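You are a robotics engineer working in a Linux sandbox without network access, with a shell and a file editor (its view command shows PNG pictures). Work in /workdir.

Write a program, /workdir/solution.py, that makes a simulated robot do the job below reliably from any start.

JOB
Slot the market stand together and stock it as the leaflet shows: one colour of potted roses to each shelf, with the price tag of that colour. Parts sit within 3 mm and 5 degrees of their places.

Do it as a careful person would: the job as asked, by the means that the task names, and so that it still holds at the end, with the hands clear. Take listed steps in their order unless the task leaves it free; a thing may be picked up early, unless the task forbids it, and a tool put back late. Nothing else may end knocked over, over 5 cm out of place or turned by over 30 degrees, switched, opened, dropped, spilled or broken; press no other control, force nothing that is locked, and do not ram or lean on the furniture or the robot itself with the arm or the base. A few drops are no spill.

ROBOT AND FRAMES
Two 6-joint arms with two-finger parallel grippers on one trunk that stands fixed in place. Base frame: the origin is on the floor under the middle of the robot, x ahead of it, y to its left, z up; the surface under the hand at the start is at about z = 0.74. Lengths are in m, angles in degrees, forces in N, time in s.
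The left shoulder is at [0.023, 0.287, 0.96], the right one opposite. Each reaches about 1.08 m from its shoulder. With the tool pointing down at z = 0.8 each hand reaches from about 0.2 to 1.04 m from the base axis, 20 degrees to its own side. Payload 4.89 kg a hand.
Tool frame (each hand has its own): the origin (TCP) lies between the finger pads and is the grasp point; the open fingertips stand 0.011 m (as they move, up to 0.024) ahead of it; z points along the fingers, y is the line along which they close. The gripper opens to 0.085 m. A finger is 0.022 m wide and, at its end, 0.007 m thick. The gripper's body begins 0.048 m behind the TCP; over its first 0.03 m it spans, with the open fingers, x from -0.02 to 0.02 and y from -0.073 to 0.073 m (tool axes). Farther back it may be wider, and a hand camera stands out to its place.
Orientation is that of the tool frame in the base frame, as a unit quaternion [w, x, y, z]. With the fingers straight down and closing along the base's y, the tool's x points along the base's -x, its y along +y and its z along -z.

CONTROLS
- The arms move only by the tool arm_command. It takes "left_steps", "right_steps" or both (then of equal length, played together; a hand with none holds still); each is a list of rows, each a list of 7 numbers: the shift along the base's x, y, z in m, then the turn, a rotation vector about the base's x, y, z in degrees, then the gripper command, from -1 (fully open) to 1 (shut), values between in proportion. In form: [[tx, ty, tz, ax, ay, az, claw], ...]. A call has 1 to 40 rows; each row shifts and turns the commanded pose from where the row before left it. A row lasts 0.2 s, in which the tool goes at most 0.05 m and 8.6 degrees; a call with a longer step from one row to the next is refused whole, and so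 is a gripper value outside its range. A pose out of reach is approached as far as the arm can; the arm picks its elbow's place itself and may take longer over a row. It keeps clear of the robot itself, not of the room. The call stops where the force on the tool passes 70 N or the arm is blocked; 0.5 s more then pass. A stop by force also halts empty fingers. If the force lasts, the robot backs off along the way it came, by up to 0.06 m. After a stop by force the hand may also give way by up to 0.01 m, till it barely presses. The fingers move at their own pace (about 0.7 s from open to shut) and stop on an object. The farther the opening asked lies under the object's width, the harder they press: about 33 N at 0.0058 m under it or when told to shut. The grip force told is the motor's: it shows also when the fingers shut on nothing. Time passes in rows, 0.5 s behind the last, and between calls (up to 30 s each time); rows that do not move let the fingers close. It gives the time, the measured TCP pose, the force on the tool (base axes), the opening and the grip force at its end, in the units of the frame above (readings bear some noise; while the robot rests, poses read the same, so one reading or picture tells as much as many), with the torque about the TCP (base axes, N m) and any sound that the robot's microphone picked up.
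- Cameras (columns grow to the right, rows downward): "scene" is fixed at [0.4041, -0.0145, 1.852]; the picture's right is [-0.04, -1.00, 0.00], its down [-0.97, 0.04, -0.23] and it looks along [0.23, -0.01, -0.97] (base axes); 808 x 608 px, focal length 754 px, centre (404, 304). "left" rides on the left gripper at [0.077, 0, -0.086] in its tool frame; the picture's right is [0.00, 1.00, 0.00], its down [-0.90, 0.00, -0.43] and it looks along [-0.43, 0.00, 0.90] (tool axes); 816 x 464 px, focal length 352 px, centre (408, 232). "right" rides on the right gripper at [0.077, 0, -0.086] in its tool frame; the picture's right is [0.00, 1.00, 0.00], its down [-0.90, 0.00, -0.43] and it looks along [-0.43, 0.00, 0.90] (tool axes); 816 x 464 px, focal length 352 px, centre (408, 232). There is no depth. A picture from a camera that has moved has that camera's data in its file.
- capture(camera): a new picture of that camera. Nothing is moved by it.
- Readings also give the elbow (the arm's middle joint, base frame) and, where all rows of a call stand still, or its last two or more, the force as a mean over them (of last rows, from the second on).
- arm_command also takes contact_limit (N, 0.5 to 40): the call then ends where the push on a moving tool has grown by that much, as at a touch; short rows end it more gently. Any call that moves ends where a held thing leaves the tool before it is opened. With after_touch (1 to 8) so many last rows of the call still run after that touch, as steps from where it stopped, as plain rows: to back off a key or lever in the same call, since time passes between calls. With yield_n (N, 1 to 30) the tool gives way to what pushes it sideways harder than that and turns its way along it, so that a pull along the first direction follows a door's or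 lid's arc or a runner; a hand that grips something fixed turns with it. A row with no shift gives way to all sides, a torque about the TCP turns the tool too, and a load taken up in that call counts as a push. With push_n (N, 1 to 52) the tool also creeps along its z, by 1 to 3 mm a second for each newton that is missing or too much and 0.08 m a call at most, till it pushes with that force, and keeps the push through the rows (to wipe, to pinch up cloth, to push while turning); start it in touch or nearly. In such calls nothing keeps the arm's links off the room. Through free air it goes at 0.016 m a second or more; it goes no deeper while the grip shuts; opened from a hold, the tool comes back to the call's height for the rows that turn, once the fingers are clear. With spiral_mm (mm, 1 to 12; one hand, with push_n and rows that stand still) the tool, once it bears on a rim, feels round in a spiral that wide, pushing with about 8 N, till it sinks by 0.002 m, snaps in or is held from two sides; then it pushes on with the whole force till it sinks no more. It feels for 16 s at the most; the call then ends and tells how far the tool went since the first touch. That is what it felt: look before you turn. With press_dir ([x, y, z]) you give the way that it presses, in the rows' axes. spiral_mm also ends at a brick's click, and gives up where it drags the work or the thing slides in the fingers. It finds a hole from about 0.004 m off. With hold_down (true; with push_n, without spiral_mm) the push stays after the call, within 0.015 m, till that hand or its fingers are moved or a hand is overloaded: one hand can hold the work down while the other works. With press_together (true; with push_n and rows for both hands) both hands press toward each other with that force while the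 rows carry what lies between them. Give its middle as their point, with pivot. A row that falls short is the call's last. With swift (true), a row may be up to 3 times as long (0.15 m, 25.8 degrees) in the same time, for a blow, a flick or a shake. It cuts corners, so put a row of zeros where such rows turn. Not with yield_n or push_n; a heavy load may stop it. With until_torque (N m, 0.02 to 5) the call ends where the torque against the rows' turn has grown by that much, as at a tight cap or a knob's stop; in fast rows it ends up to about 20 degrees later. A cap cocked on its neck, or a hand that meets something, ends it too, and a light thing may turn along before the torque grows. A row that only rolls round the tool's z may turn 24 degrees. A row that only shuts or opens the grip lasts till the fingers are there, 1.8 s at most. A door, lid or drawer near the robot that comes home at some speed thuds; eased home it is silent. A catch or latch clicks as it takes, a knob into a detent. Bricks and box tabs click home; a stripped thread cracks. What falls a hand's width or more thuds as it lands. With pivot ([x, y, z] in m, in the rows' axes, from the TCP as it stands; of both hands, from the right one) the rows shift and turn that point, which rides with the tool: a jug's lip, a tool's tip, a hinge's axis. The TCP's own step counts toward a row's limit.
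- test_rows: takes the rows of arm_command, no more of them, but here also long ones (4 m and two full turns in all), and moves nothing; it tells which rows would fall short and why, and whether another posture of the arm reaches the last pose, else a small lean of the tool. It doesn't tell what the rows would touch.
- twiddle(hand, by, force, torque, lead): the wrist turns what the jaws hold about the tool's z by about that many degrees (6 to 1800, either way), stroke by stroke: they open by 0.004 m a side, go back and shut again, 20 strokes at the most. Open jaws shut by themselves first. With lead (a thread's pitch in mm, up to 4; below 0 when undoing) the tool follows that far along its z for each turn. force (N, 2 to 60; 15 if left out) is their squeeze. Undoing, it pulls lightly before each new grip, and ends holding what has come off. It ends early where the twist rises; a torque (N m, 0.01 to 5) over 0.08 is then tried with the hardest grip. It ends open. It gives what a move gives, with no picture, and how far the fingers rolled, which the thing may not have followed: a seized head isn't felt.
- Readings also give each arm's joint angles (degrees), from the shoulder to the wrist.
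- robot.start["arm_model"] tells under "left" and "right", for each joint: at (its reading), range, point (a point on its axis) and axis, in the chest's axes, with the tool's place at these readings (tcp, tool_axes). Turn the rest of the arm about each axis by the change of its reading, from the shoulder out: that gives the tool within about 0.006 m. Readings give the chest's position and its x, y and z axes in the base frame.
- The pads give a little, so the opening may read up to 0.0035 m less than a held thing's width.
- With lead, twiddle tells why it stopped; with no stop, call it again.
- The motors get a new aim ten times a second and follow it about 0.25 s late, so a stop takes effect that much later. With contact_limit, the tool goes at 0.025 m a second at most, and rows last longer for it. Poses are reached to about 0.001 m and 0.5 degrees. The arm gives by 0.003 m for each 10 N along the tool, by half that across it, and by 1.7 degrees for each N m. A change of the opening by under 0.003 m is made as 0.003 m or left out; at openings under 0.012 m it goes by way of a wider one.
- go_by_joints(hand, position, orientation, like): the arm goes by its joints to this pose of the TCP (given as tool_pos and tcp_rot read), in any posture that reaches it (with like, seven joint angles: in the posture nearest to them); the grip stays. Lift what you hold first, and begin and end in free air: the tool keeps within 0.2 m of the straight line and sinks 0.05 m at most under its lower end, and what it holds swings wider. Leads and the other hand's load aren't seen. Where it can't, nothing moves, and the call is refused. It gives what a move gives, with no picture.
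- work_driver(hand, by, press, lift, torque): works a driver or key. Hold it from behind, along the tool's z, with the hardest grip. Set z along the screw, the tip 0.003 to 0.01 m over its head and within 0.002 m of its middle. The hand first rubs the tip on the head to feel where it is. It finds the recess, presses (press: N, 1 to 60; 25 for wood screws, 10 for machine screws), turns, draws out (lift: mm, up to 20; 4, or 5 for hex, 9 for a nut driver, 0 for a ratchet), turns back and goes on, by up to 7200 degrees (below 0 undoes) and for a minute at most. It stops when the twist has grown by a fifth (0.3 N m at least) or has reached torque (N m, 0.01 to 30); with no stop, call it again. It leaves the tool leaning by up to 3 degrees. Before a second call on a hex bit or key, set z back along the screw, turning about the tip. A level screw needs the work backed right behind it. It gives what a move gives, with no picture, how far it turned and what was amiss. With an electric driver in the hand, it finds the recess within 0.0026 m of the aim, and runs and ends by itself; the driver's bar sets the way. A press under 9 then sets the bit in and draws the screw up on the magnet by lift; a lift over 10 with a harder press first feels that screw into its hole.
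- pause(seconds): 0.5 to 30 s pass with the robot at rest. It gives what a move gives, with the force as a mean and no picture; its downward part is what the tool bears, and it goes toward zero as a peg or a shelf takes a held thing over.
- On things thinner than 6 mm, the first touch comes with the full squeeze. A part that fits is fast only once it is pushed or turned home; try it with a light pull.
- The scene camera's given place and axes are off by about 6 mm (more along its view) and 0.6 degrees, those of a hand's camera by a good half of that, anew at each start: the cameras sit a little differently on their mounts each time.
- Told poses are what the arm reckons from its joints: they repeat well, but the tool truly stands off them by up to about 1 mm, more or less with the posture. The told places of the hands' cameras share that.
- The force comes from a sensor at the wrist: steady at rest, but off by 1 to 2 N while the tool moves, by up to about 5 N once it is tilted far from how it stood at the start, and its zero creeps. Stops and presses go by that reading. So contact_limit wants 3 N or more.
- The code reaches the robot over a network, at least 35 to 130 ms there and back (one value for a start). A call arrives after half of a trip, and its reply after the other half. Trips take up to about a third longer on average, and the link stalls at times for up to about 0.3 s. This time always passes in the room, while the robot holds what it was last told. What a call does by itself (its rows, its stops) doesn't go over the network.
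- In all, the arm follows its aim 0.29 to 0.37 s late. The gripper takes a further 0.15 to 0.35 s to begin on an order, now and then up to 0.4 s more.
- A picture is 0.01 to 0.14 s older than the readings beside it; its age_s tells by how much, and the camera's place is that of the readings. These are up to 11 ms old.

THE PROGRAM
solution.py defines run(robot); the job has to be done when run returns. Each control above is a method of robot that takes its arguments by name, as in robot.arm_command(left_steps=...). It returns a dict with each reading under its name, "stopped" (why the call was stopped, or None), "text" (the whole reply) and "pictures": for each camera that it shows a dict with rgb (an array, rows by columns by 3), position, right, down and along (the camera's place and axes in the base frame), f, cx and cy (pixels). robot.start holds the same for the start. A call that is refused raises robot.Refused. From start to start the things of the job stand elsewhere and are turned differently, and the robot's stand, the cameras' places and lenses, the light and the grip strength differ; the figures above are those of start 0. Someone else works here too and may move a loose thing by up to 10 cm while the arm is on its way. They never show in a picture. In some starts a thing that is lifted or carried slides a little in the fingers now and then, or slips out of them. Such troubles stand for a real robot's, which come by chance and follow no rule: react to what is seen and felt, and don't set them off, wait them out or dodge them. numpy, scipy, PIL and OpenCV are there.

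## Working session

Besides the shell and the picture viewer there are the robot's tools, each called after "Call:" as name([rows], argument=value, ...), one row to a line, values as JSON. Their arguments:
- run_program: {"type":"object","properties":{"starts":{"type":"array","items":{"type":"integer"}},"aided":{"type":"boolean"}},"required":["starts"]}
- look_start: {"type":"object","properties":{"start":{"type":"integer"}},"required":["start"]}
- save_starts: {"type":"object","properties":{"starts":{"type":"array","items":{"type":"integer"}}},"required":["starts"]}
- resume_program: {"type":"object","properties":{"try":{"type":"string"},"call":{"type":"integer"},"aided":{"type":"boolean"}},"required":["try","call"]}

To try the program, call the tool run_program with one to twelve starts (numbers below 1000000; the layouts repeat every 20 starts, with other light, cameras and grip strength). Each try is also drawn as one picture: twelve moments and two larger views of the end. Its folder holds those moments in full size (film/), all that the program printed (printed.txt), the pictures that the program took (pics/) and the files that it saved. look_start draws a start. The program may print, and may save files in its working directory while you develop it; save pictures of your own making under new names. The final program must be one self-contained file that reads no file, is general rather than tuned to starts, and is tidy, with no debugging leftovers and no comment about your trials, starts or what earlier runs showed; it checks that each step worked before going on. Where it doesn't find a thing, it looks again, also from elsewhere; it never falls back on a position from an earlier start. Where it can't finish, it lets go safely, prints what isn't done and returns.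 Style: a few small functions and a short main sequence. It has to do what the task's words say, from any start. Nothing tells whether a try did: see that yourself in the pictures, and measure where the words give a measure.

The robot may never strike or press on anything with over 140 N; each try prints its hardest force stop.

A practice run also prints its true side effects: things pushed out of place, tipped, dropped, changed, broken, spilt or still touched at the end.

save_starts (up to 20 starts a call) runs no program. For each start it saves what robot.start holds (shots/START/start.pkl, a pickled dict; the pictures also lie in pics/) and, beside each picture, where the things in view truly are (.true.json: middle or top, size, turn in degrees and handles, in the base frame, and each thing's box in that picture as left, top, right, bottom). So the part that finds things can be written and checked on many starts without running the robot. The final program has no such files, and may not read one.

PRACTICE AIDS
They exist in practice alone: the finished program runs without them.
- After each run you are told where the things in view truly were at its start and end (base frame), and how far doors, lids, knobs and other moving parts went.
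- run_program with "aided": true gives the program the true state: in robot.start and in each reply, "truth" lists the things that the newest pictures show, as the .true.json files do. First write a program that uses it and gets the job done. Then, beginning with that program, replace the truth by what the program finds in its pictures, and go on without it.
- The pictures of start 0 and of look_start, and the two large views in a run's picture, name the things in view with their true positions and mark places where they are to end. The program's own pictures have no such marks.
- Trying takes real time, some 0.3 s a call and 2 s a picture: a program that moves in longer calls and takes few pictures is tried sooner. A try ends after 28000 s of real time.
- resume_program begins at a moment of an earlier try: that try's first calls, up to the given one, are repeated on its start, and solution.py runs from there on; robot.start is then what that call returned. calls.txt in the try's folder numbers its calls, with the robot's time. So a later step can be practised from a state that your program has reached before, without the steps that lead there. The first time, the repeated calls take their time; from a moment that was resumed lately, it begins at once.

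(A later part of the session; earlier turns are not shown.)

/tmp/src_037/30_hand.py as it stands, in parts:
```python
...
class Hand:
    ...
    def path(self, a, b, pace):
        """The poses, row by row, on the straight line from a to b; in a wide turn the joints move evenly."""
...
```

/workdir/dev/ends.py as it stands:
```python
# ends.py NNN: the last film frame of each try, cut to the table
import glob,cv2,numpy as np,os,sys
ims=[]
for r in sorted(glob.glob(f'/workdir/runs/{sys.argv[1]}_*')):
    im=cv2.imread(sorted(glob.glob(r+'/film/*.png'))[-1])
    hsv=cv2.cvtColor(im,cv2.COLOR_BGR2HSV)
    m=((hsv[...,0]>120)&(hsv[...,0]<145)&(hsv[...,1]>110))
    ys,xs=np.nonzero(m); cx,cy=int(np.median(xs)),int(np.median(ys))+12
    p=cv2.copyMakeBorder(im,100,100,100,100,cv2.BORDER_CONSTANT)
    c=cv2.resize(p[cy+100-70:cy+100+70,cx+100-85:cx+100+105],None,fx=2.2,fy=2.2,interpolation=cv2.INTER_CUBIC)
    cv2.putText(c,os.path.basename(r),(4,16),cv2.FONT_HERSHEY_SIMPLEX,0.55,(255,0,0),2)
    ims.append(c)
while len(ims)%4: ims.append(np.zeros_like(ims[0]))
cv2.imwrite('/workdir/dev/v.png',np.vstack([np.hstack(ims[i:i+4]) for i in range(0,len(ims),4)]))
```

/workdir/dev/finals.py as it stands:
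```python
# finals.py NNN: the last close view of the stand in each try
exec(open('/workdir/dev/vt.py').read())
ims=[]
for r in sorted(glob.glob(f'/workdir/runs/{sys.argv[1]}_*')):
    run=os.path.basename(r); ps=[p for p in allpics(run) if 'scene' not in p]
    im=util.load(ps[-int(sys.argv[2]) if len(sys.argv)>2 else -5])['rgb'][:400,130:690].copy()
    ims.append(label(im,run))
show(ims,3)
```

View /workdir/runs/037_start307/film.png

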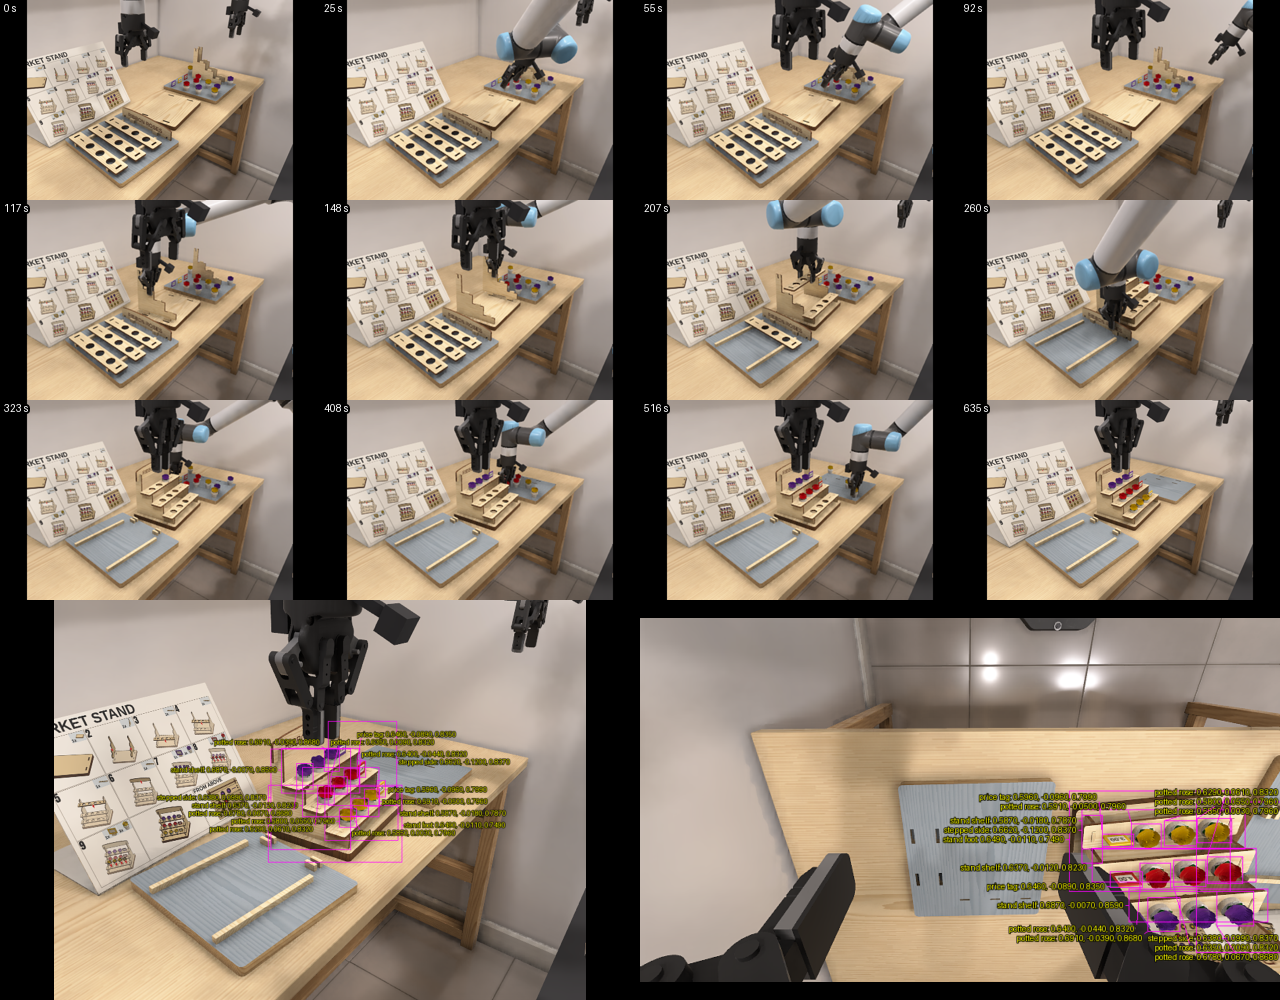

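Call:
run_program(starts=[311,312,313,314,315,316,317,319,320,321,329,338])

```text
start 311: the program ran to its end; ended at 641 s after 327 calls; force stops 0; side effects: none; picture: runs/038_start311/film.png
truly, at the start (base frame, m): stand foot middle [0.767, -0.121, 0.749], turned -92.0 degrees; stepped side middle [0.76, -0.49, 0.837], turned -88.0 degrees; stepped side middle [0.761, -0.535, 0.837], turned -88.0 degrees; stand shelf middle [0.712, 0.307, 0.773], turned 5.0 degrees; potted rose middle [0.697, -0.368, 0.782], turned 56.0 degrees; potted rose middle [0.642, -0.319, 0.782], turned -88.0 degrees; potted rose middle [0.619, -0.522, 0.782], turned -50.0 degrees; price tag middle [0.861, -0.38, 0.767], turned -88.0 degrees; stand shelf middle [0.718, 0.235, 0.773], turned 5.0 degrees; potted rose middle [0.793, -0.392, 0.782], turned -143.0 degrees; potted rose middle [0.778, -0.315, 0.782], turned -88.0 degrees; potted rose middle [0.566, -0.335, 0.756], turned 95.0 degrees; price tag middle [0.863, -0.442, 0.767], turned -88.0 degrees; stand shelf middle [0.724, 0.162, 0.773], turned 5.0 degrees; potted rose middle [0.71, -0.317, 0.782], turned -88.0 degrees; potted rose middle [0.632, -0.396, 0.782], turned 6.0 degrees
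truly, at the end (base frame, m): stand foot middle [0.768, -0.121, 0.749], turned -92.0 degrees; stepped side middle [0.766, -0.231, 0.837], turned -92.0 degrees; stepped side middle [0.772, -0.011, 0.837], turned -92.0 degrees; stand shelf middle [0.705, -0.119, 0.787], turned -92.0 degrees; potted rose middle [0.708, -0.046, 0.796], turned 51.0 degrees; potted rose middle [0.705, -0.151, 0.796], turned -89.0 degrees; potted rose middle [0.706, -0.099, 0.796], turned -55.0 degrees; price tag middle [0.703, -0.197, 0.799], turned -91.0 degrees; stand shelf middle [0.806, -0.122, 0.859], turned -92.0 degrees; potted rose middle [0.755, -0.153, 0.832], turned -148.0 degrees; potted rose middle [0.757, -0.1, 0.832], turned -35.0 degrees; potted rose middle [0.758, -0.047, 0.832], turned -138.0 degrees; price tag middle [0.753, -0.198, 0.835], turned -92.0 degrees; stand shelf middle [0.756, -0.12, 0.823], turned -92.0 degrees; potted rose middle [0.808, -0.048, 0.868], turned -125.0 degrees; potted rose middle [0.805, -0.155, 0.868], turned 9.0 degrees
yellow rose: it is not where it was

start 312: the program ran to its end; ended at 671 s after 324 calls; force stops 0; side effects: none; picture: runs/038_start312/film.png
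truly, at the start (base frame, m): stand foot middle [0.792, -0.042, 0.749], turned -91.0 degrees; stepped side middle [0.774, -0.437, 0.837], turned -92.0 degrees; stepped side middle [0.773, -0.482, 0.837], turned -92.0 degrees; stand shelf middle [0.774, 0.35, 0.773], turned -6.0 degrees; potted rose middle [0.796, -0.287, 0.782], turned 155.0 degrees; potted rose middle [0.704, -0.374, 0.782], turned 145.0 degrees; potted rose middle [0.64, -0.458, 0.782], turned -85.0 degrees; price tag middle [0.881, -0.332, 0.767], turned -92.0 degrees; stand shelf middle [0.767, 0.277, 0.773], turned -6.0 degrees; potted rose middle [0.631, -0.389, 0.782], turned 132.0 degrees; potted rose middle [0.848, -0.257, 0.782], turned -85.0 degrees; potted rose middle [0.813, -0.354, 0.782], turned -18.0 degrees; price tag middle [0.879, -0.394, 0.767], turned -92.0 degrees; stand shelf middle [0.76, 0.205, 0.773], turned -6.0 degrees; potted rose middle [0.734, -0.261, 0.782], turned -92.0 degrees; potted rose middle [0.629, -0.311, 0.782], turned -22.0 degrees
truly, at the end (base frame, m): stand foot middle [0.792, -0.042, 0.749], turned -91.0 degrees; stepped side middle [0.795, 0.068, 0.837], turned -91.0 degrees; stepped side middle [0.792, -0.152, 0.837], turned -91.0 degrees; stand shelf middle [0.731, -0.041, 0.787], turned -91.0 degrees; potted rose middle [0.731, 0.032, 0.796], turned 153.0 degrees; potted rose middle [0.731, -0.021, 0.796], turned 145.0 degrees; potted rose middle [0.73, -0.074, 0.796], turned -85.0 degrees; price tag middle [0.73, -0.12, 0.799], turned -90.0 degrees; stand shelf middle [0.831, -0.043, 0.859], turned -91.0 degrees; potted rose middle [0.781, -0.022, 0.832], turned 130.0 degrees; potted rose middle [0.78, -0.074, 0.832], turned -84.0 degrees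; potted rose middle [0.782, 0.031, 0.832], turned -16.0 degrees; price tag middle [0.78, -0.12, 0.835], turned -90.0 degrees; stand shelf middle [0.781, -0.042, 0.823], turned -91.0 degrees; potted rose middle [0.831, 0.032, 0.868], turned -114.0 degrees; potted rose middle [0.83, -0.075, 0.868], turned -22.0 degrees
shelf: it does not sit in its place
purple rose: it is not where it was

start 313: the program ran to its end; ended at 632 s after 316 calls; force stops 0; side effects: none; picture: runs/038_start313/film.png
truly, at the start (base frame, m): stand foot middle [0.715, -0.125, 0.749], turned -90.0 degrees; stepped side middle [0.689, -0.491, 0.837], turned -82.0 degrees; stepped side middle [0.696, -0.535, 0.837], turned -82.0 degrees; stand shelf middle [0.663, 0.275, 0.773], turned 6.0 degrees; potted rose middle [0.597, -0.67, 0.756], turned -172.0 degrees; potted rose middle [0.552, -0.334, 0.782], turned -82.0 degrees; potted rose middle [0.698, -0.453, 0.782], turned -162.0 degrees; price tag middle [0.776, -0.368, 0.767], turned -82.0 degrees; stand shelf middle [0.67, 0.203, 0.773], turned 6.0 degrees; potted rose middle [0.552, -0.505, 0.782], turned 166.0 degrees; potted rose middle [0.696, -0.384, 0.782], turned -5.0 degrees; potted rose middle [0.835, -0.494, 0.782], turned -34.0 degrees; price tag middle [0.785, -0.43, 0.767], turned -82.0 degrees; stand shelf middle [0.678, 0.13, 0.773], turned 6.0 degrees; potted rose middle [0.606, -0.347, 0.782], turned -160.0 degrees; potted rose middle [0.561, -0.395, 0.782], turned -82.0 degrees
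truly, at the end (base frame, m): stand foot middle [0.715, -0.125, 0.749], turned -90.0 degrees; stepped side middle [0.716, -0.235, 0.837], turned -90.0 degrees; stepped side middle [0.716, -0.015, 0.837], turned -90.0 degrees; stand shelf middle [0.653, -0.125, 0.787], turned -90.0 degrees; potted rose middle [0.653, -0.05, 0.796], turned 83.0 degrees; potted rose middle [0.654, -0.157, 0.796], turned -79.0 degrees; potted rose middle [0.654, -0.103, 0.796], turned -164.0 degrees; price tag middle [0.653, -0.203, 0.799], turned -90.0 degrees; stand shelf middle [0.753, -0.125, 0.859], turned -90.0 degrees; potted rose middle [0.704, -0.05, 0.832], turned 169.0 degrees; potted rose middle [0.703, -0.156, 0.832], turned -10.0 degrees; potted rose middle [0.703, -0.103, 0.832], turned -34.0 degrees; price tag middle [0.703, -0.202, 0.835], turned -90.0 degrees; stand shelf middle [0.703, -0.124, 0.823], turned -90.0 degrees; potted rose middle [0.753, -0.157, 0.868], turned -161.0 degrees; potted rose middle [0.753, -0.05, 0.868], turned -79.0 degrees

start 314: the program ran to its end; ended at 658 s after 317 calls; force stops 0; side effects: none; picture: runs/038_start314/film.png
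truly, at the start (base frame, m): stand foot middle [0.722, -0.038, 0.749], turned -90.0 degrees; stepped side middle [0.675, -0.4, 0.837], turned -85.0 degrees; stepped side middle [0.679, -0.444, 0.837], turned -85.0 degrees; stand shelf middle [0.667, 0.382, 0.773], turned 4.0 degrees; potted rose middle [0.534, -0.225, 0.782], turned -24.0 degrees; potted rose middle [0.537, -0.428, 0.782], turned -56.0 degrees; potted rose middle [0.694, -0.347, 0.782], turned -85.0 degrees; price tag middle [0.77, -0.284, 0.767], turned -85.0 degrees; stand shelf middle [0.672, 0.309, 0.773], turned 4.0 degrees; potted rose middle [0.558, -0.358, 0.782], turned -85.0 degrees; potted rose middle [0.71, -0.212, 0.782], turned -85.0 degrees; potted rose middle [0.673, -0.295, 0.782], turned -128.0 degrees; price tag middle [0.775, -0.345, 0.767], turned -85.0 degrees; stand shelf middle [0.677, 0.237, 0.773], turned 4.0 degrees; potted rose middle [0.604, -0.265, 0.782], turned 165.0 degrees; potted rose middle [0.554, -0.296, 0.782], turned -85.0 degrees
truly, at the end (base frame, m): stand foot middle [0.722, -0.038, 0.749], turned -90.0 degrees; stepped side middle [0.722, 0.072, 0.837], turned -90.0 degrees; stepped side middle [0.723, -0.148, 0.837], turned -90.0 degrees; stand shelf middle [0.66, -0.038, 0.787], turned -90.0 degrees; potted rose middle [0.66, 0.036, 0.796], turned -25.0 degrees; potted rose middle [0.66, -0.017, 0.796], turned -56.0 degrees; potted rose middle [0.66, -0.07, 0.796], turned -83.0 degrees; price tag middle [0.66, -0.116, 0.799], turned -90.0 degrees; stand shelf middle [0.76, -0.038, 0.859], turned -90.0 degrees; potted rose middle [0.71, -0.069, 0.832], turned -83.0 degrees; potted rose middle [0.709, 0.036, 0.832], turned -140.0 degrees; potted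 rose middle [0.71, -0.017, 0.832], turned -108.0 degrees; price tag middle [0.71, -0.116, 0.835], turned -90.0 degrees; stand shelf middle [0.709, -0.038, 0.823], turned -90.0 degrees; potted rose middle [0.76, 0.036, 0.868], turned 169.0 degrees; potted rose middle [0.76, -0.017, 0.868], turned -83.0 degrees

start 315: the program ran to its end; ended at 614 s after 295 calls; force stops 0; side effects: none; picture: runs/038_start315/film.png
truly, at the start (base frame, m): stand foot middle [0.691, -0.029, 0.749], turned -92.0 degrees; stepped side middle [0.715, -0.392, 0.837], turned -85.0 degrees; stepped side middle [0.719, -0.437, 0.837], turned -85.0 degrees; stand shelf middle [0.659, 0.381, 0.773], turned 8.0 degrees; potted rose middle [0.894, -0.556, 0.756], turned -7.0 degrees; potted rose middle [0.559, -0.219, 0.782], turned 129.0 degrees; potted rose middle [0.653, -0.302, 0.782], turned 95.0 degrees; price tag middle [0.81, -0.276, 0.767], turned -85.0 degrees; stand shelf middle [0.669, 0.309, 0.773], turned 8.0 degrees; potted rose middle [0.573, -0.4, 0.782], turned -130.0 degrees; potted rose middle [0.731, -0.283, 0.782], turned -177.0 degrees; potted rose middle [0.739, -0.333, 0.782], turned 169.0 degrees; price tag middle [0.815, -0.338, 0.767], turned -85.0 degrees; stand shelf middle [0.679, 0.236, 0.773], turned 8.0 degrees; potted rose middle [0.657, -0.221, 0.782], turned -85.0 degrees; potted rose middle [0.559, -0.292, 0.782], turned -156.0 degrees
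truly, at the end (base frame, m): stand foot middle [0.692, -0.029, 0.749], turned -92.0 degrees; stepped side middle [0.689, -0.139, 0.837], turned -92.0 degrees; stepped side middle [0.696, 0.081, 0.837], turned -92.0 degrees; stand shelf middle [0.629, -0.027, 0.787], turned -92.0 degrees; potted rose middle [0.631, 0.047, 0.796], turned -7.0 degrees; potted rose middle [0.631, -0.006, 0.796], turned 123.0 degrees; potted rose middle [0.629, -0.059, 0.796], turned 95.0 degrees; price tag middle [0.627, -0.105, 0.799], turned -92.0 degrees; stand shelf middle [0.73, -0.03, 0.859], turned -92.0 degrees; potted rose middle [0.678, -0.06, 0.832], turned -130.0 degrees; potted rose middle [0.68, -0.008, 0.832], turned -144.0 degrees; potted rose middle [0.682, 0.045, 0.832], turned 167.0 degrees; price tag middle [0.677, -0.106, 0.835], turned -92.0 degrees; stand shelf middle [0.679, -0.029, 0.823], turned -92.0 degrees; potted rose middle [0.732, 0.043, 0.868], turned -125.0 degrees; potted rose middle [0.729, -0.061, 0.868], turned -157.0 degrees

start 316: the program ran to its end; ended at 732 s after 367 calls; force stops 0; side effects: none; picture: runs/038_start316/film.png
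truly, at the start (base frame, m): stand foot middle [0.719, -0.082, 0.749], turned -99.0 degrees; stepped side middle [0.695, -0.465, 0.837], turned -86.0 degrees; stepped side middle [0.698, -0.51, 0.837], turned -86.0 degrees; stand shelf middle [0.689, 0.346, 0.773], turned -4.0 degrees; potted rose middle [0.643, -0.355, 0.782], turned -86.0 degrees; potted rose middle [0.556, -0.418, 0.782], turned 30.0 degrees; potted rose middle [0.83, -0.496, 0.782], turned -120.0 degrees; price tag middle [0.792, -0.35, 0.767], turned -86.0 degrees; stand shelf middle [0.684, 0.273, 0.773], turned -4.0 degrees; potted rose middle [0.547, -0.476, 0.782], turned 143.0 degrees; potted rose middle [0.564, -0.309, 0.782], turned -68.0 degrees; potted rose middle [0.71, -0.35, 0.782], turned -86.0 degrees; price tag middle [0.796, -0.412, 0.767], turned -86.0 degrees; stand shelf middle [0.679, 0.2, 0.773], turned -4.0 degrees; potted rose middle [0.638, -0.293, 0.782], turned -86.0 degrees; potted rose middle [0.575, -0.36, 0.782], turned -86.0 degrees
truly, at the end (base frame, m): stand foot middle [0.72, -0.082, 0.749], turned -99.0 degrees; stepped side middle [0.704, -0.191, 0.837], turned -99.0 degrees; stepped side middle [0.738, 0.027, 0.837], turned -99.0 degrees; stand shelf middle [0.659, -0.073, 0.787], turned -99.0 degrees; potted rose middle [0.654, -0.104, 0.796], turned -87.0 degrees; potted rose middle [0.663, -0.052, 0.796], turned 25.0 degrees; potted rose middle [0.67, 0.001, 0.796], turned -133.0 degrees; price tag middle [0.647, -0.15, 0.799], turned -99.0 degrees; stand shelf middle [0.758, -0.088, 0.859], turned -99.0 degrees; potted rose middle [0.719, -0.007, 0.832], turned 170.0 degrees; potted rose middle [0.712, -0.06, 0.832], turned -77.0 degrees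; potted rose middle [0.704, -0.112, 0.832], turned -94.0 degrees; price tag middle [0.696, -0.157, 0.835], turned -99.0 degrees; stand shelf middle [0.708, -0.08, 0.823], turned -99.0 degrees; potted rose middle [0.76, -0.067, 0.868], turned -93.0 degrees; potted rose middle [0.768, -0.014, 0.868], turned -43.0 degrees
yellow tag: it slipped out of the fingers
yellow tag: it slipped out of the fingers
yellow tag: it is not where it was

start 317: the program ran to its end; ended at 616 s after 306 calls; force stops 0; side effects: none; picture: runs/038_start317/film.png
truly, at the start (base frame, m): stand foot middle [0.651, -0.012, 0.749], turned -87.0 degrees; stepped side middle [0.651, -0.393, 0.837], turned -86.0 degrees; stepped side middle [0.655, -0.438, 0.837], turned -86.0 degrees; stand shelf middle [0.634, 0.389, 0.773], turned -3.0 degrees; potted rose middle [0.545, -0.28, 0.782], turned -60.0 degrees; potted rose middle [0.525, -0.228, 0.782], turned -86.0 degrees; potted rose middle [0.662, -0.268, 0.782], turned 96.0 degrees; price tag middle [0.747, -0.278, 0.767], turned -86.0 degrees; stand shelf middle [0.631, 0.316, 0.773], turned -3.0 degrees; potted rose middle [0.504, -0.353, 0.782], turned 100.0 degrees; potted rose middle [0.661, -0.217, 0.782], turned -86.0 degrees; potted rose middle [0.607, -0.335, 0.782], turned 150.0 degrees; price tag middle [0.751, -0.339, 0.767], turned -86.0 degrees; stand shelf middle [0.628, 0.243, 0.773], turned -3.0 degrees; potted rose middle [0.593, -0.222, 0.782], turned -86.0 degrees; potted rose middle [0.795, -0.548, 0.756], turned -171.0 degrees
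truly, at the end (base frame, m): stand foot middle [0.651, -0.012, 0.749], turned -87.0 degrees; stepped side middle [0.658, -0.122, 0.837], turned -87.0 degrees; stepped side middle [0.645, 0.098, 0.837], turned -87.0 degrees; stand shelf middle [0.589, -0.016, 0.787], turned -87.0 degrees; potted rose middle [0.585, 0.058, 0.796], turned -53.0 degrees; potted rose middle [0.588, 0.004, 0.796], turned -65.0 degrees; potted rose middle [0.591, -0.048, 0.796], turned 101.0 degrees; price tag middle [0.593, -0.094, 0.799], turned -86.0 degrees; stand shelf middle [0.638, -0.013, 0.823], turned -87.0 degrees; potted rose middle [0.64, -0.045, 0.832], turned 105.0 degrees; potted rose middle [0.635, 0.06, 0.832], turned -139.0 degrees; potted rose middle [0.637, 0.008, 0.832], turned 150.0 degrees; price tag middle [0.643, -0.091, 0.835], turned -87.0 degrees; stand shelf middle [0.689, -0.01, 0.859], turned -87.0 degrees; potted rose middle [0.69, -0.042, 0.868], turned -80.0 degrees; potted rose middle [0.684, 0.064, 0.868], turned 62.0 degrees

start 319: the program ran to its end; ended at 610 s after 297 calls; force stops 0; side effects: none; picture: runs/038_start319/film.png
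truly, at the start (base frame, m): stand foot middle [0.628, 0.03, 0.749], turned -90.0 degrees; stepped side middle [0.579, -0.352, 0.837], turned -86.0 degrees; stepped side middle [0.582, -0.397, 0.837], turned -86.0 degrees; stand shelf middle [0.556, 0.425, 0.773], turned 8.0 degrees; potted rose middle [0.638, -0.163, 0.782], turned -173.0 degrees; potted rose middle [0.453, -0.173, 0.782], turned -2.0 degrees; potted rose middle [0.549, -0.312, 0.782], turned 145.0 degrees; price tag middle [0.676, -0.238, 0.767], turned -86.0 degrees; stand shelf middle [0.567, 0.353, 0.773], turned 8.0 degrees; potted rose middle [0.546, -0.241, 0.782], turned 6.0 degrees; potted rose middle [0.537, -0.165, 0.782], turned -78.0 degrees; potted rose middle [0.609, -0.249, 0.782], turned 104.0 degrees; price tag middle [0.68, -0.3, 0.767], turned -86.0 degrees; stand shelf middle [0.577, 0.28, 0.773], turned 8.0 degrees; potted rose middle [0.435, -0.393, 0.782], turned 21.0 degrees; potted rose middle [0.45, -0.301, 0.782], turned -27.0 degrees
truly, at the end (base frame, m): stand foot middle [0.628, 0.03, 0.749], turned -90.0 degrees; stepped side middle [0.63, 0.14, 0.837], turned -90.0 degrees; stepped side middle [0.629, -0.08, 0.837], turned -90.0 degrees; stand shelf middle [0.566, 0.03, 0.787], turned -90.0 degrees; potted rose middle [0.566, 0.104, 0.796], turned -124.0 degrees; potted rose middle [0.567, -0.002, 0.796], turned -3.0 degrees; potted rose middle [0.566, 0.05, 0.796], turned 147.0 degrees; price tag middle [0.566, -0.048, 0.799], turned -90.0 degrees; stand shelf middle [0.616, 0.03, 0.823], turned -90.0 degrees; potted rose middle [0.617, 0.104, 0.832], turned 10.0 degrees; potted rose middle [0.617, -0.002, 0.832], turned -79.0 degrees; potted rose middle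 [0.616, 0.05, 0.832], turned 101.0 degrees; price tag middle [0.616, -0.048, 0.835], turned -90.0 degrees; stand shelf middle [0.667, 0.03, 0.859], turned -90.0 degrees; potted rose middle [0.666, 0.104, 0.868], turned 20.0 degrees; potted rose middle [0.666, 0.05, 0.868], turned -29.0 degrees

start 320: the program ran to its end; ended at 601 s after 310 calls; force stops 0; side effects: none; picture: runs/038_start320/film.png
truly, at the start (base frame, m): stand foot middle [0.692, -0.017, 0.749], turned -77.0 degrees; stepped side middle [0.681, -0.396, 0.837], turned -90.0 degrees; stepped side middle [0.681, -0.441, 0.837], turned -90.0 degrees; stand shelf middle [0.658, 0.406, 0.773], turned 5.0 degrees; potted rose middle [0.637, -0.283, 0.782], turned -90.0 degrees; potted rose middle [0.569, -0.22, 0.782], turned -90.0 degrees; potted rose middle [0.695, -0.359, 0.782], turned -25.0 degrees; price tag middle [0.786, -0.288, 0.767], turned -90.0 degrees; stand shelf middle [0.664, 0.333, 0.773], turned 5.0 degrees; potted rose middle [0.569, -0.344, 0.782], turned -90.0 degrees; potted rose middle [0.823, -0.432, 0.782], turned -74.0 degrees; potted rose middle [0.705, -0.283, 0.782], turned -90.0 degrees; price tag middle [0.786, -0.35, 0.767], turned -90.0 degrees; stand shelf middle [0.67, 0.261, 0.773], turned 5.0 degrees; potted rose middle [0.637, -0.221, 0.782], turned -90.0 degrees; potted rose middle [0.54, -0.273, 0.782], turned 35.0 degrees
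truly, at the end (base frame, m): stand foot middle [0.692, -0.017, 0.749], turned -77.0 degrees; stepped side middle [0.718, -0.124, 0.837], turned -77.0 degrees; stepped side middle [0.668, 0.091, 0.837], turned -77.0 degrees; stand shelf middle [0.631, -0.031, 0.787], turned -77.0 degrees; potted rose middle [0.627, -0.01, 0.796], turned -94.0 degrees; potted rose middle [0.639, -0.062, 0.796], turned -94.0 degrees; potted rose middle [0.615, 0.042, 0.796], turned -21.0 degrees; price tag middle [0.649, -0.107, 0.799], turned -77.0 degrees; stand shelf middle [0.68, -0.019, 0.823], turned -77.0 degrees; potted rose middle [0.675, 0.001, 0.832], turned -94.0 degrees; potted rose middle [0.664, 0.052, 0.832], turned -88.0 degrees; potted rose middle [0.687, -0.05, 0.832], turned -94.0 degrees; price tag middle [0.697, -0.095, 0.835], turned -77.0 degrees; stand shelf middle [0.729, -0.008, 0.859], turned -77.0 degrees; potted rose middle [0.723, 0.013, 0.868], turned -77.0 degrees; potted rose middle [0.735, -0.039, 0.868], turned 28.0 degrees
yellow rose: it is not where it was

start 321: the program ran to its end; ended at 602 s after 300 calls; force stops 0; side effects: none; picture: runs/038_start321/film.png
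truly, at the start (base frame, m): stand foot middle [0.746, 0.061, 0.749], turned -172.0 degrees; stepped side middle [0.767, -0.358, 0.837], turned -86.0 degrees; stepped side middle [0.77, -0.402, 0.837], turned -86.0 degrees; stand shelf middle [0.725, 0.435, 0.773], turned 2.0 degrees; potted rose middle [0.714, -0.248, 0.782], turned -86.0 degrees; potted rose middle [0.773, -0.305, 0.782], turned -63.0 degrees; potted rose middle [0.897, -0.397, 0.782], turned 49.0 degrees; price tag middle [0.863, -0.242, 0.767], turned -86.0 degrees; stand shelf middle [0.728, 0.362, 0.773], turned 2.0 degrees; potted rose middle [0.71, -0.197, 0.782], turned -18.0 degrees; potted rose middle [0.763, -0.188, 0.782], turned -169.0 degrees; potted rose middle [0.63, -0.375, 0.782], turned 70.0 degrees; price tag middle [0.867, -0.304, 0.767], turned -86.0 degrees; stand shelf middle [0.731, 0.289, 0.773], turned 2.0 degrees; potted rose middle [0.652, -0.177, 0.782], turned -55.0 degrees; potted rose middle [0.617, -0.254, 0.782], turned -118.0 degrees
truly, at the end (base frame, m): stand foot middle [0.746, 0.061, 0.749], turned -172.0 degrees; stepped side middle [0.854, 0.078, 0.837], turned 8.0 degrees; stepped side middle [0.637, 0.046, 0.837], turned 8.0 degrees; stand shelf middle [0.755, 0.0, 0.787], turned 8.0 degrees; potted rose middle [0.786, 0.004, 0.796], turned -76.0 degrees; potted rose middle [0.733, -0.003, 0.796], turned -53.0 degrees; potted rose middle [0.681, -0.011, 0.796], turned 58.0 degrees; price tag middle [0.832, 0.011, 0.799], turned 8.0 degrees; stand shelf middle [0.747, 0.049, 0.823], turned 8.0 degrees; potted rose middle [0.674, 0.039, 0.832], turned -9.0 degrees; potted rose middle [0.727, 0.046, 0.832], turned -124.0 degrees; potted rose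 middle [0.779, 0.054, 0.832], turned 80.0 degrees; price tag middle [0.825, 0.06, 0.835], turned 8.0 degrees; stand shelf middle [0.74, 0.098, 0.859], turned 8.0 degrees; potted rose middle [0.719, 0.095, 0.868], turned -67.0 degrees; potted rose middle [0.772, 0.102, 0.868], turned -115.0 degrees

start 329: the program ran to its end; ended at 597 s after 303 calls; force stops 0; side effects: none; picture: runs/038_start329/film.png
truly, at the start (base frame, m): stand foot middle [0.733, -0.066, 0.749], turned -85.0 degrees; stepped side middle [0.676, -0.445, 0.837], turned -90.0 degrees; stepped side middle [0.676, -0.49, 0.837], turned -90.0 degrees; stand shelf middle [0.657, 0.325, 0.773], turned 3.0 degrees; potted rose middle [0.631, -0.332, 0.782], turned -90.0 degrees; potted rose middle [0.55, -0.287, 0.782], turned -71.0 degrees; potted rose middle [0.699, -0.394, 0.782], turned -90.0 degrees; price tag middle [0.78, -0.337, 0.767], turned -90.0 degrees; stand shelf middle [0.661, 0.252, 0.773], turned 3.0 degrees; potted rose middle [0.57, -0.352, 0.782], turned -92.0 degrees; potted rose middle [0.701, -0.256, 0.782], turned -11.0 degrees; potted rose middle [0.699, -0.332, 0.782], turned -90.0 degrees; price tag middle [0.78, -0.399, 0.767], turned -90.0 degrees; stand shelf middle [0.665, 0.179, 0.773], turned 3.0 degrees; potted rose middle [0.631, -0.27, 0.782], turned -90.0 degrees; potted rose middle [0.535, -0.489, 0.782], turned 138.0 degrees
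truly, at the end (base frame, m): stand foot middle [0.733, -0.066, 0.749], turned -85.0 degrees; stepped side middle [0.725, 0.044, 0.837], turned -85.0 degrees; stepped side middle [0.744, -0.175, 0.837], turned -85.0 degrees; stand shelf middle [0.721, -0.067, 0.823], turned -85.0 degrees; potted rose middle [0.675, -0.103, 0.796], turned -85.0 degrees; potted rose middle [0.669, -0.05, 0.796], turned -67.0 degrees; potted rose middle [0.666, 0.003, 0.796], turned -85.0 degrees; price tag middle [0.678, -0.149, 0.799], turned -85.0 degrees; stand shelf middle [0.772, -0.062, 0.859], turned -85.0 degrees; potted rose middle [0.72, -0.046, 0.832], turned -88.0 degrees; potted rose middle [0.715, 0.007, 0.832], turned -29.0 degrees; potted rose middle [0.724, -0.098, 0.832], turned -85.0 degrees; price tag middle [0.728, -0.145, 0.835], turned -85.0 degrees; stand shelf middle [0.672, -0.071, 0.787], turned -85.0 degrees; potted rose middle [0.774, -0.094, 0.868], turned -85.0 degrees; potted rose middle [0.765, 0.012, 0.868], turned 144.0 degrees

start 338: the program ran to its end; ended at 713 s after 340 calls; force stops 0; side effects: none; picture: runs/038_start338/film.png
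truly, at the start (base frame, m): stand foot middle [0.765, -0.125, 0.749], turned -90.0 degrees; stepped side middle [0.74, -0.475, 0.837], turned -91.0 degrees; stepped side middle [0.739, -0.52, 0.837], turned -91.0 degrees; stand shelf middle [0.732, 0.27, 0.773], turned -3.0 degrees; potted rose middle [0.707, -0.352, 0.782], turned -171.0 degrees; potted rose middle [0.595, -0.42, 0.782], turned -66.0 degrees; potted rose middle [0.764, -0.425, 0.782], turned -91.0 degrees; price tag middle [0.846, -0.369, 0.767], turned -91.0 degrees; stand shelf middle [0.729, 0.197, 0.773], turned -3.0 degrees; potted rose middle [0.764, -0.378, 0.782], turned 78.0 degrees; potted rose middle [0.784, -0.314, 0.782], turned -55.0 degrees; potted rose middle [0.7, -0.288, 0.782], turned 88.0 degrees; price tag middle [0.844, -0.431, 0.767], turned -91.0 degrees; stand shelf middle [0.725, 0.124, 0.773], turned -3.0 degrees; potted rose middle [0.924, -0.553, 0.756], turned 86.0 degrees; potted rose middle [0.629, -0.36, 0.782], turned -91.0 degrees
truly, at the end (base frame, m): stand foot middle [0.765, -0.125, 0.749], turned -90.0 degrees; stepped side middle [0.766, -0.235, 0.837], turned -90.0 degrees; stepped side middle [0.766, -0.015, 0.837], turned -90.0 degrees; stand shelf middle [0.803, -0.124, 0.859], turned -90.0 degrees; potted rose middle [0.704, -0.051, 0.796], turned -168.0 degrees; potted rose middle [0.703, -0.104, 0.796], turned -65.0 degrees; potted rose middle [0.704, -0.157, 0.796], turned -91.0 degrees; price tag middle [0.703, -0.203, 0.799], turned -90.0 degrees; stand shelf middle [0.703, -0.125, 0.787], turned -90.0 degrees; potted rose middle [0.753, -0.051, 0.832], turned 25.0 degrees; potted rose middle [0.754, -0.156, 0.832], turned -108.0 degrees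; potted rose middle [0.754, -0.104, 0.832], turned 34.0 degrees; price tag middle [0.753, -0.202, 0.835], turned -90.0 degrees; stand shelf middle [0.753, -0.124, 0.823], turned -90.0 degrees; potted rose middle [0.803, -0.051, 0.868], turned 153.0 degrees; potted rose middle [0.803, -0.156, 0.868], turned -90.0 degrees
purple rose: it is not where it was
```

```bash
cd /workdir && python dev/ends.py 038 && cp dev/v.png dev/v_ends.png && python dev/finals.py 038 && cp dev/v.png dev/v_fin.png
```

```text
(no output)
```

View /workdir/dev/v_ends.png

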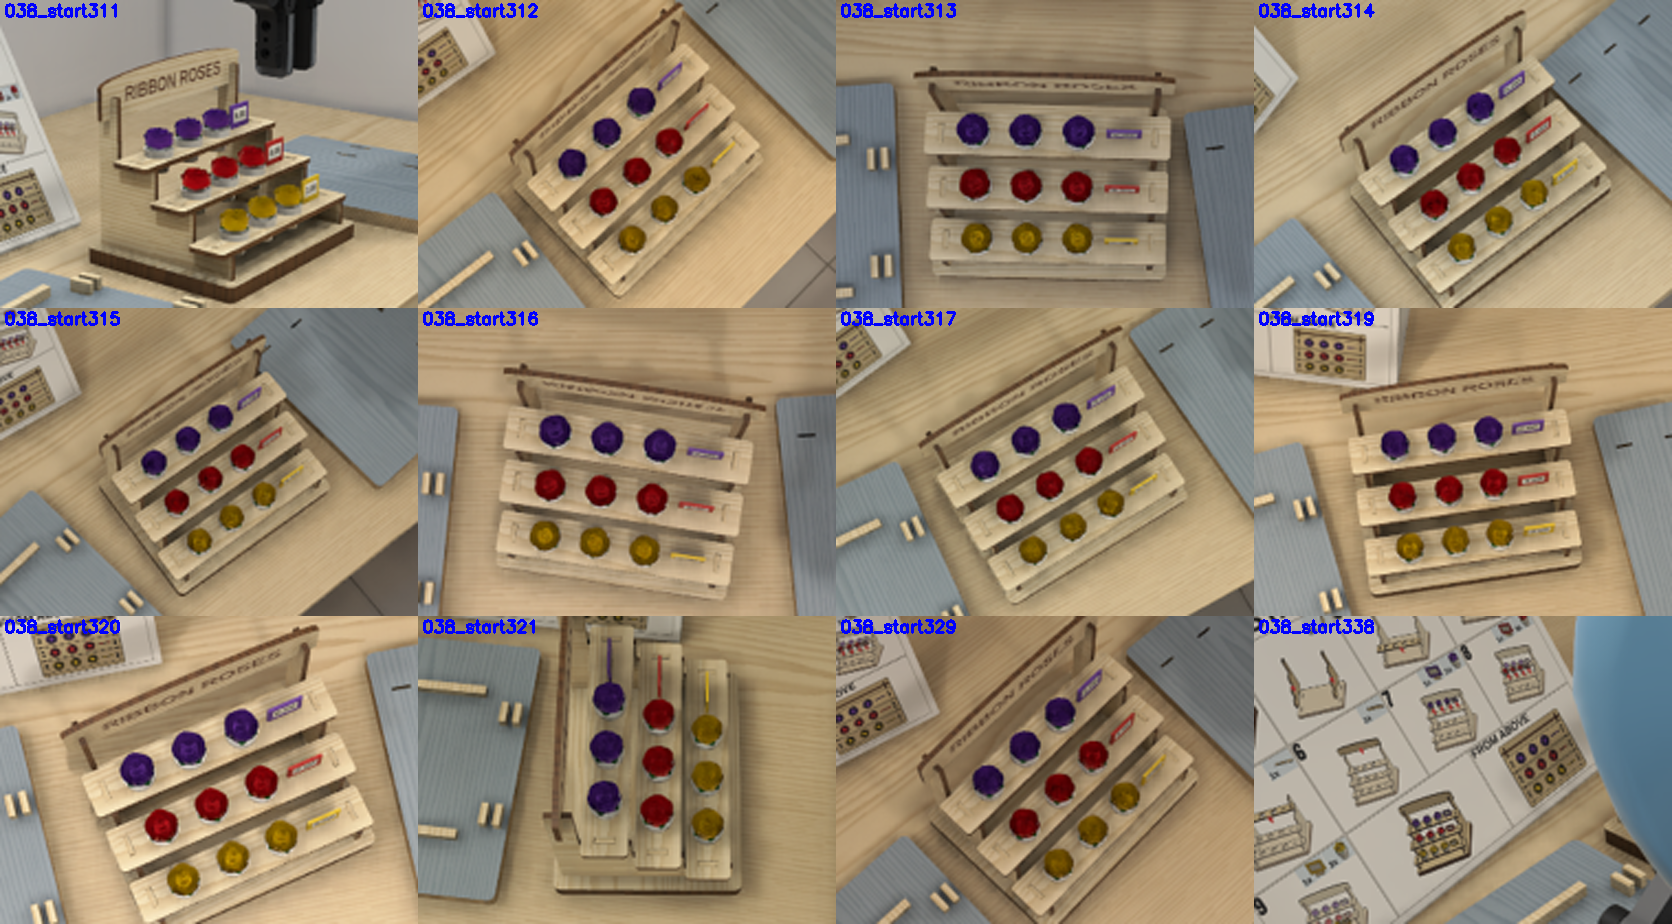

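View /workdir/dev/v_fin.png

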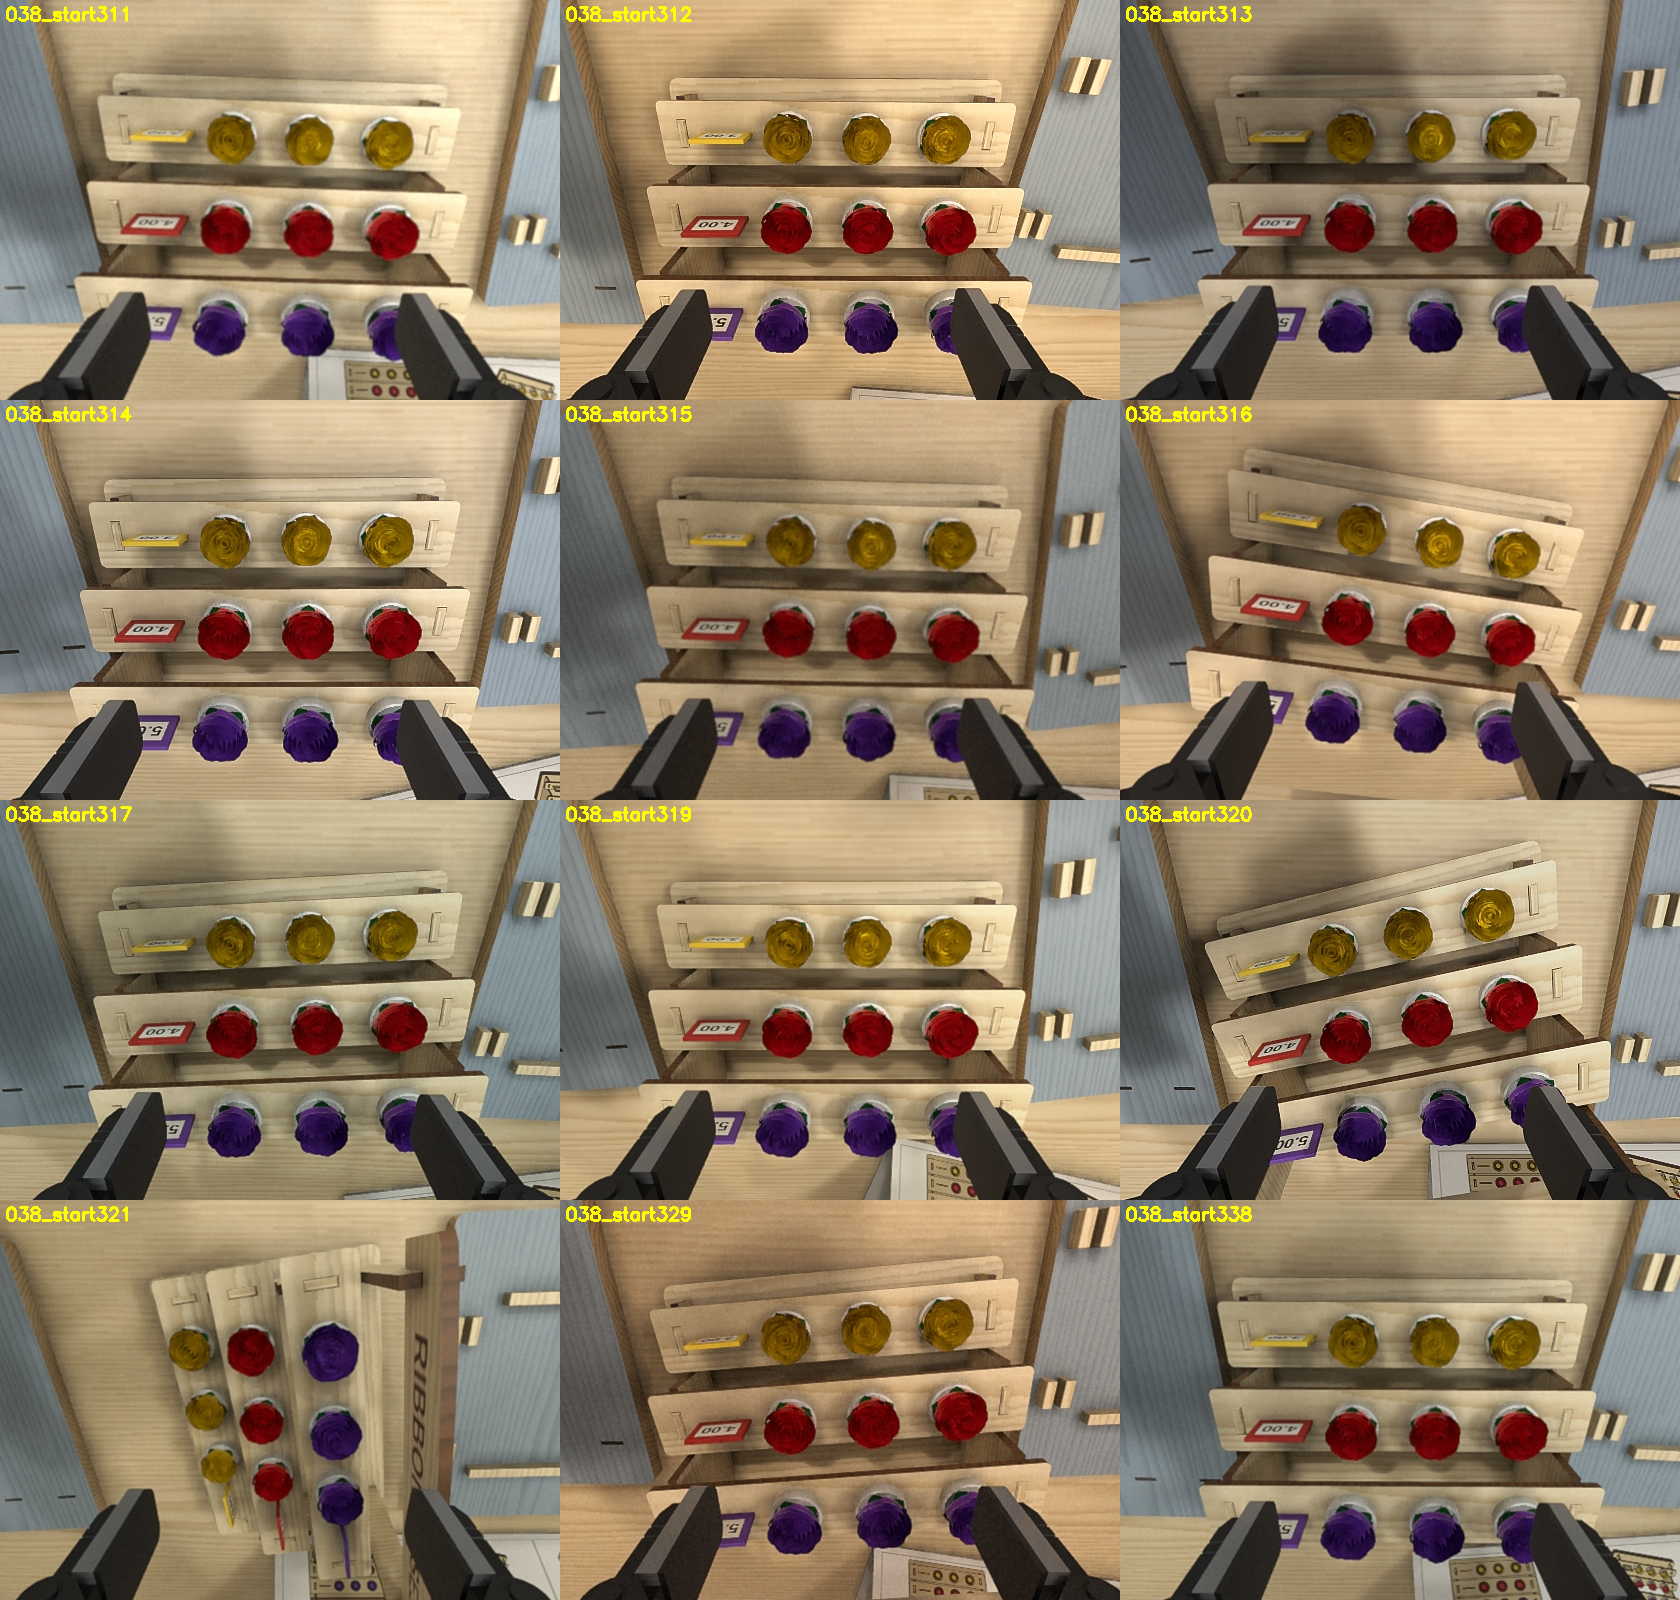

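```bash
cd /workdir && python - <<'E'
import glob,cv2,numpy as np,os
ps=sorted(glob.glob('runs/038_start338/pics/*.png'))[-6:]
ims=[]
for p in ps:
    im=cv2.resize(cv2.imread(p),(612,348)); cv2.putText(im,os.path.basename(p),(4,16),0,0.55,(0,255,255),2); ims.append(im)
cv2.imwrite('dev/v.png',np.vstack([np.hstack(ims[:3]),np.hstack(ims[3:])]))
E
cat runs/038_start312/printed.txt runs/038_start316/printed.txt; ls runs/038_start312/pics/*.png | xargs -n1 basename | tr '\n' ' '; echo; ls runs/038_start316/pics/*.png | xargs -n1 basename | tr '\n' ' '
```

```text
shelf: it does not sit in its place
purple rose: it is not where it was
yellow tag: it slipped out of the fingers
yellow tag: it slipped out of the fingers
yellow tag: it is not where it was
000_left.png 000_right.png 000_scene.png 003_left.png 006_left.png 008_left.png 011_left.png 013_left.png 016_left.png 019_left.png 021_left.png 025_right.png 027_right.png 030_right.png 032_right.png 035_right.png 037_right.png 040_right.png 042_right.png 045_right.png 050_right.png 065_right.png 067_right.png 072_right.png 084_right.png 087_left.png 092_left.png 101_left.png 103_left.png 108_left.png 115_left.png 117_left.png 122_left.png 131_left.png 136_right.png 138_right.png 140_right.png 143_right.png 145_right.png 147_right.png 152_right.png 159_right.png 162_left.png 167_left.png 178_left.png 182_right.png 185_right.png 187_right.png 189_right.png 191_right.png 193_right.png 196_right.png 200_right.png 206_right.png 209_right.png 213_right.png 216_right.png 220_right.png 223_right.png 227_right.png 233_right.png 236_right.png 240_right.png 246_right.png 249_right.png 253_right.png 260_right.png 263_right.png 267_right.png 271_right.png 275_right.png 277_right.png 282_right.png 290_right.png 292_right.png 297_right.png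 303_right.png 305_right.png 309_right.png 316_right.png 318_right.png 322_right.png 325_right.png 329_right.png 332_right.png 336_right.png 342_right.png 344_right.png 349_right.png 355_right.png 358_right.png 360_right.png 362_right.png 364_right.png 366_right.png 
000_left.png 000_right.png 000_scene.png 003_left.png 006_left.png 008_left.png 011_left.png 013_left.png 016_left.png 019_left.png 021_left.png 025_right.png 027_right.png 030_right.png 032_right.png 035_right.png 037_right.png 040_right.png 042_right.png 045_scene.png 047_right.png 050_right.png 052_right.png 055_right.png 057_right.png 060_right.png 062_right.png 065_right.png 067_right.png 070_right.png 075_right.png 086_right.png 088_right.png 093_right.png 104_right.png 107_left.png 112_left.png 119_left.png 122_left.png 126_left.png 139_left.png 141_left.png 146_left.png 155_left.png 157_left.png 162_left.png 170_left.png 173_right.png 178_right.png 184_right.png 187_right.png 191_right.png 194_right.png 199_right.png 201_right.png 205_right.png 214_right.png 216_right.png 220_right.png 227_right.png 229_right.png 233_right.png 241_right.png 243_right.png 247_right.png 251_right.png 253_right.png 255_right.png 257_right.png 261_right.png 263_right.png 268_right.png 274_right.png 276_right.png 280_right.png 287_right.png 289_right.png 293_right.png 300_right.png 302_right.png 308_right.png 310_right.png 312_right.png 314_right.png 317_right.png 319_right.png 325_right.png 327_right.png 329_right.png 331_right.png 333_right.png 336_right.png 339_right.png 341_right.png 343_right.png 345_right.png 347_right.png 349_right.png 354_right.png 357_right.png 361_right.png 365_right.png 370_right.png 374_right.png 376_right.png 380_right.png 386_right.png 389_right.png 393_right.png 399_right.png 402_right.png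 404_right.png 406_right.png 408_right.png 411_right.png 
```

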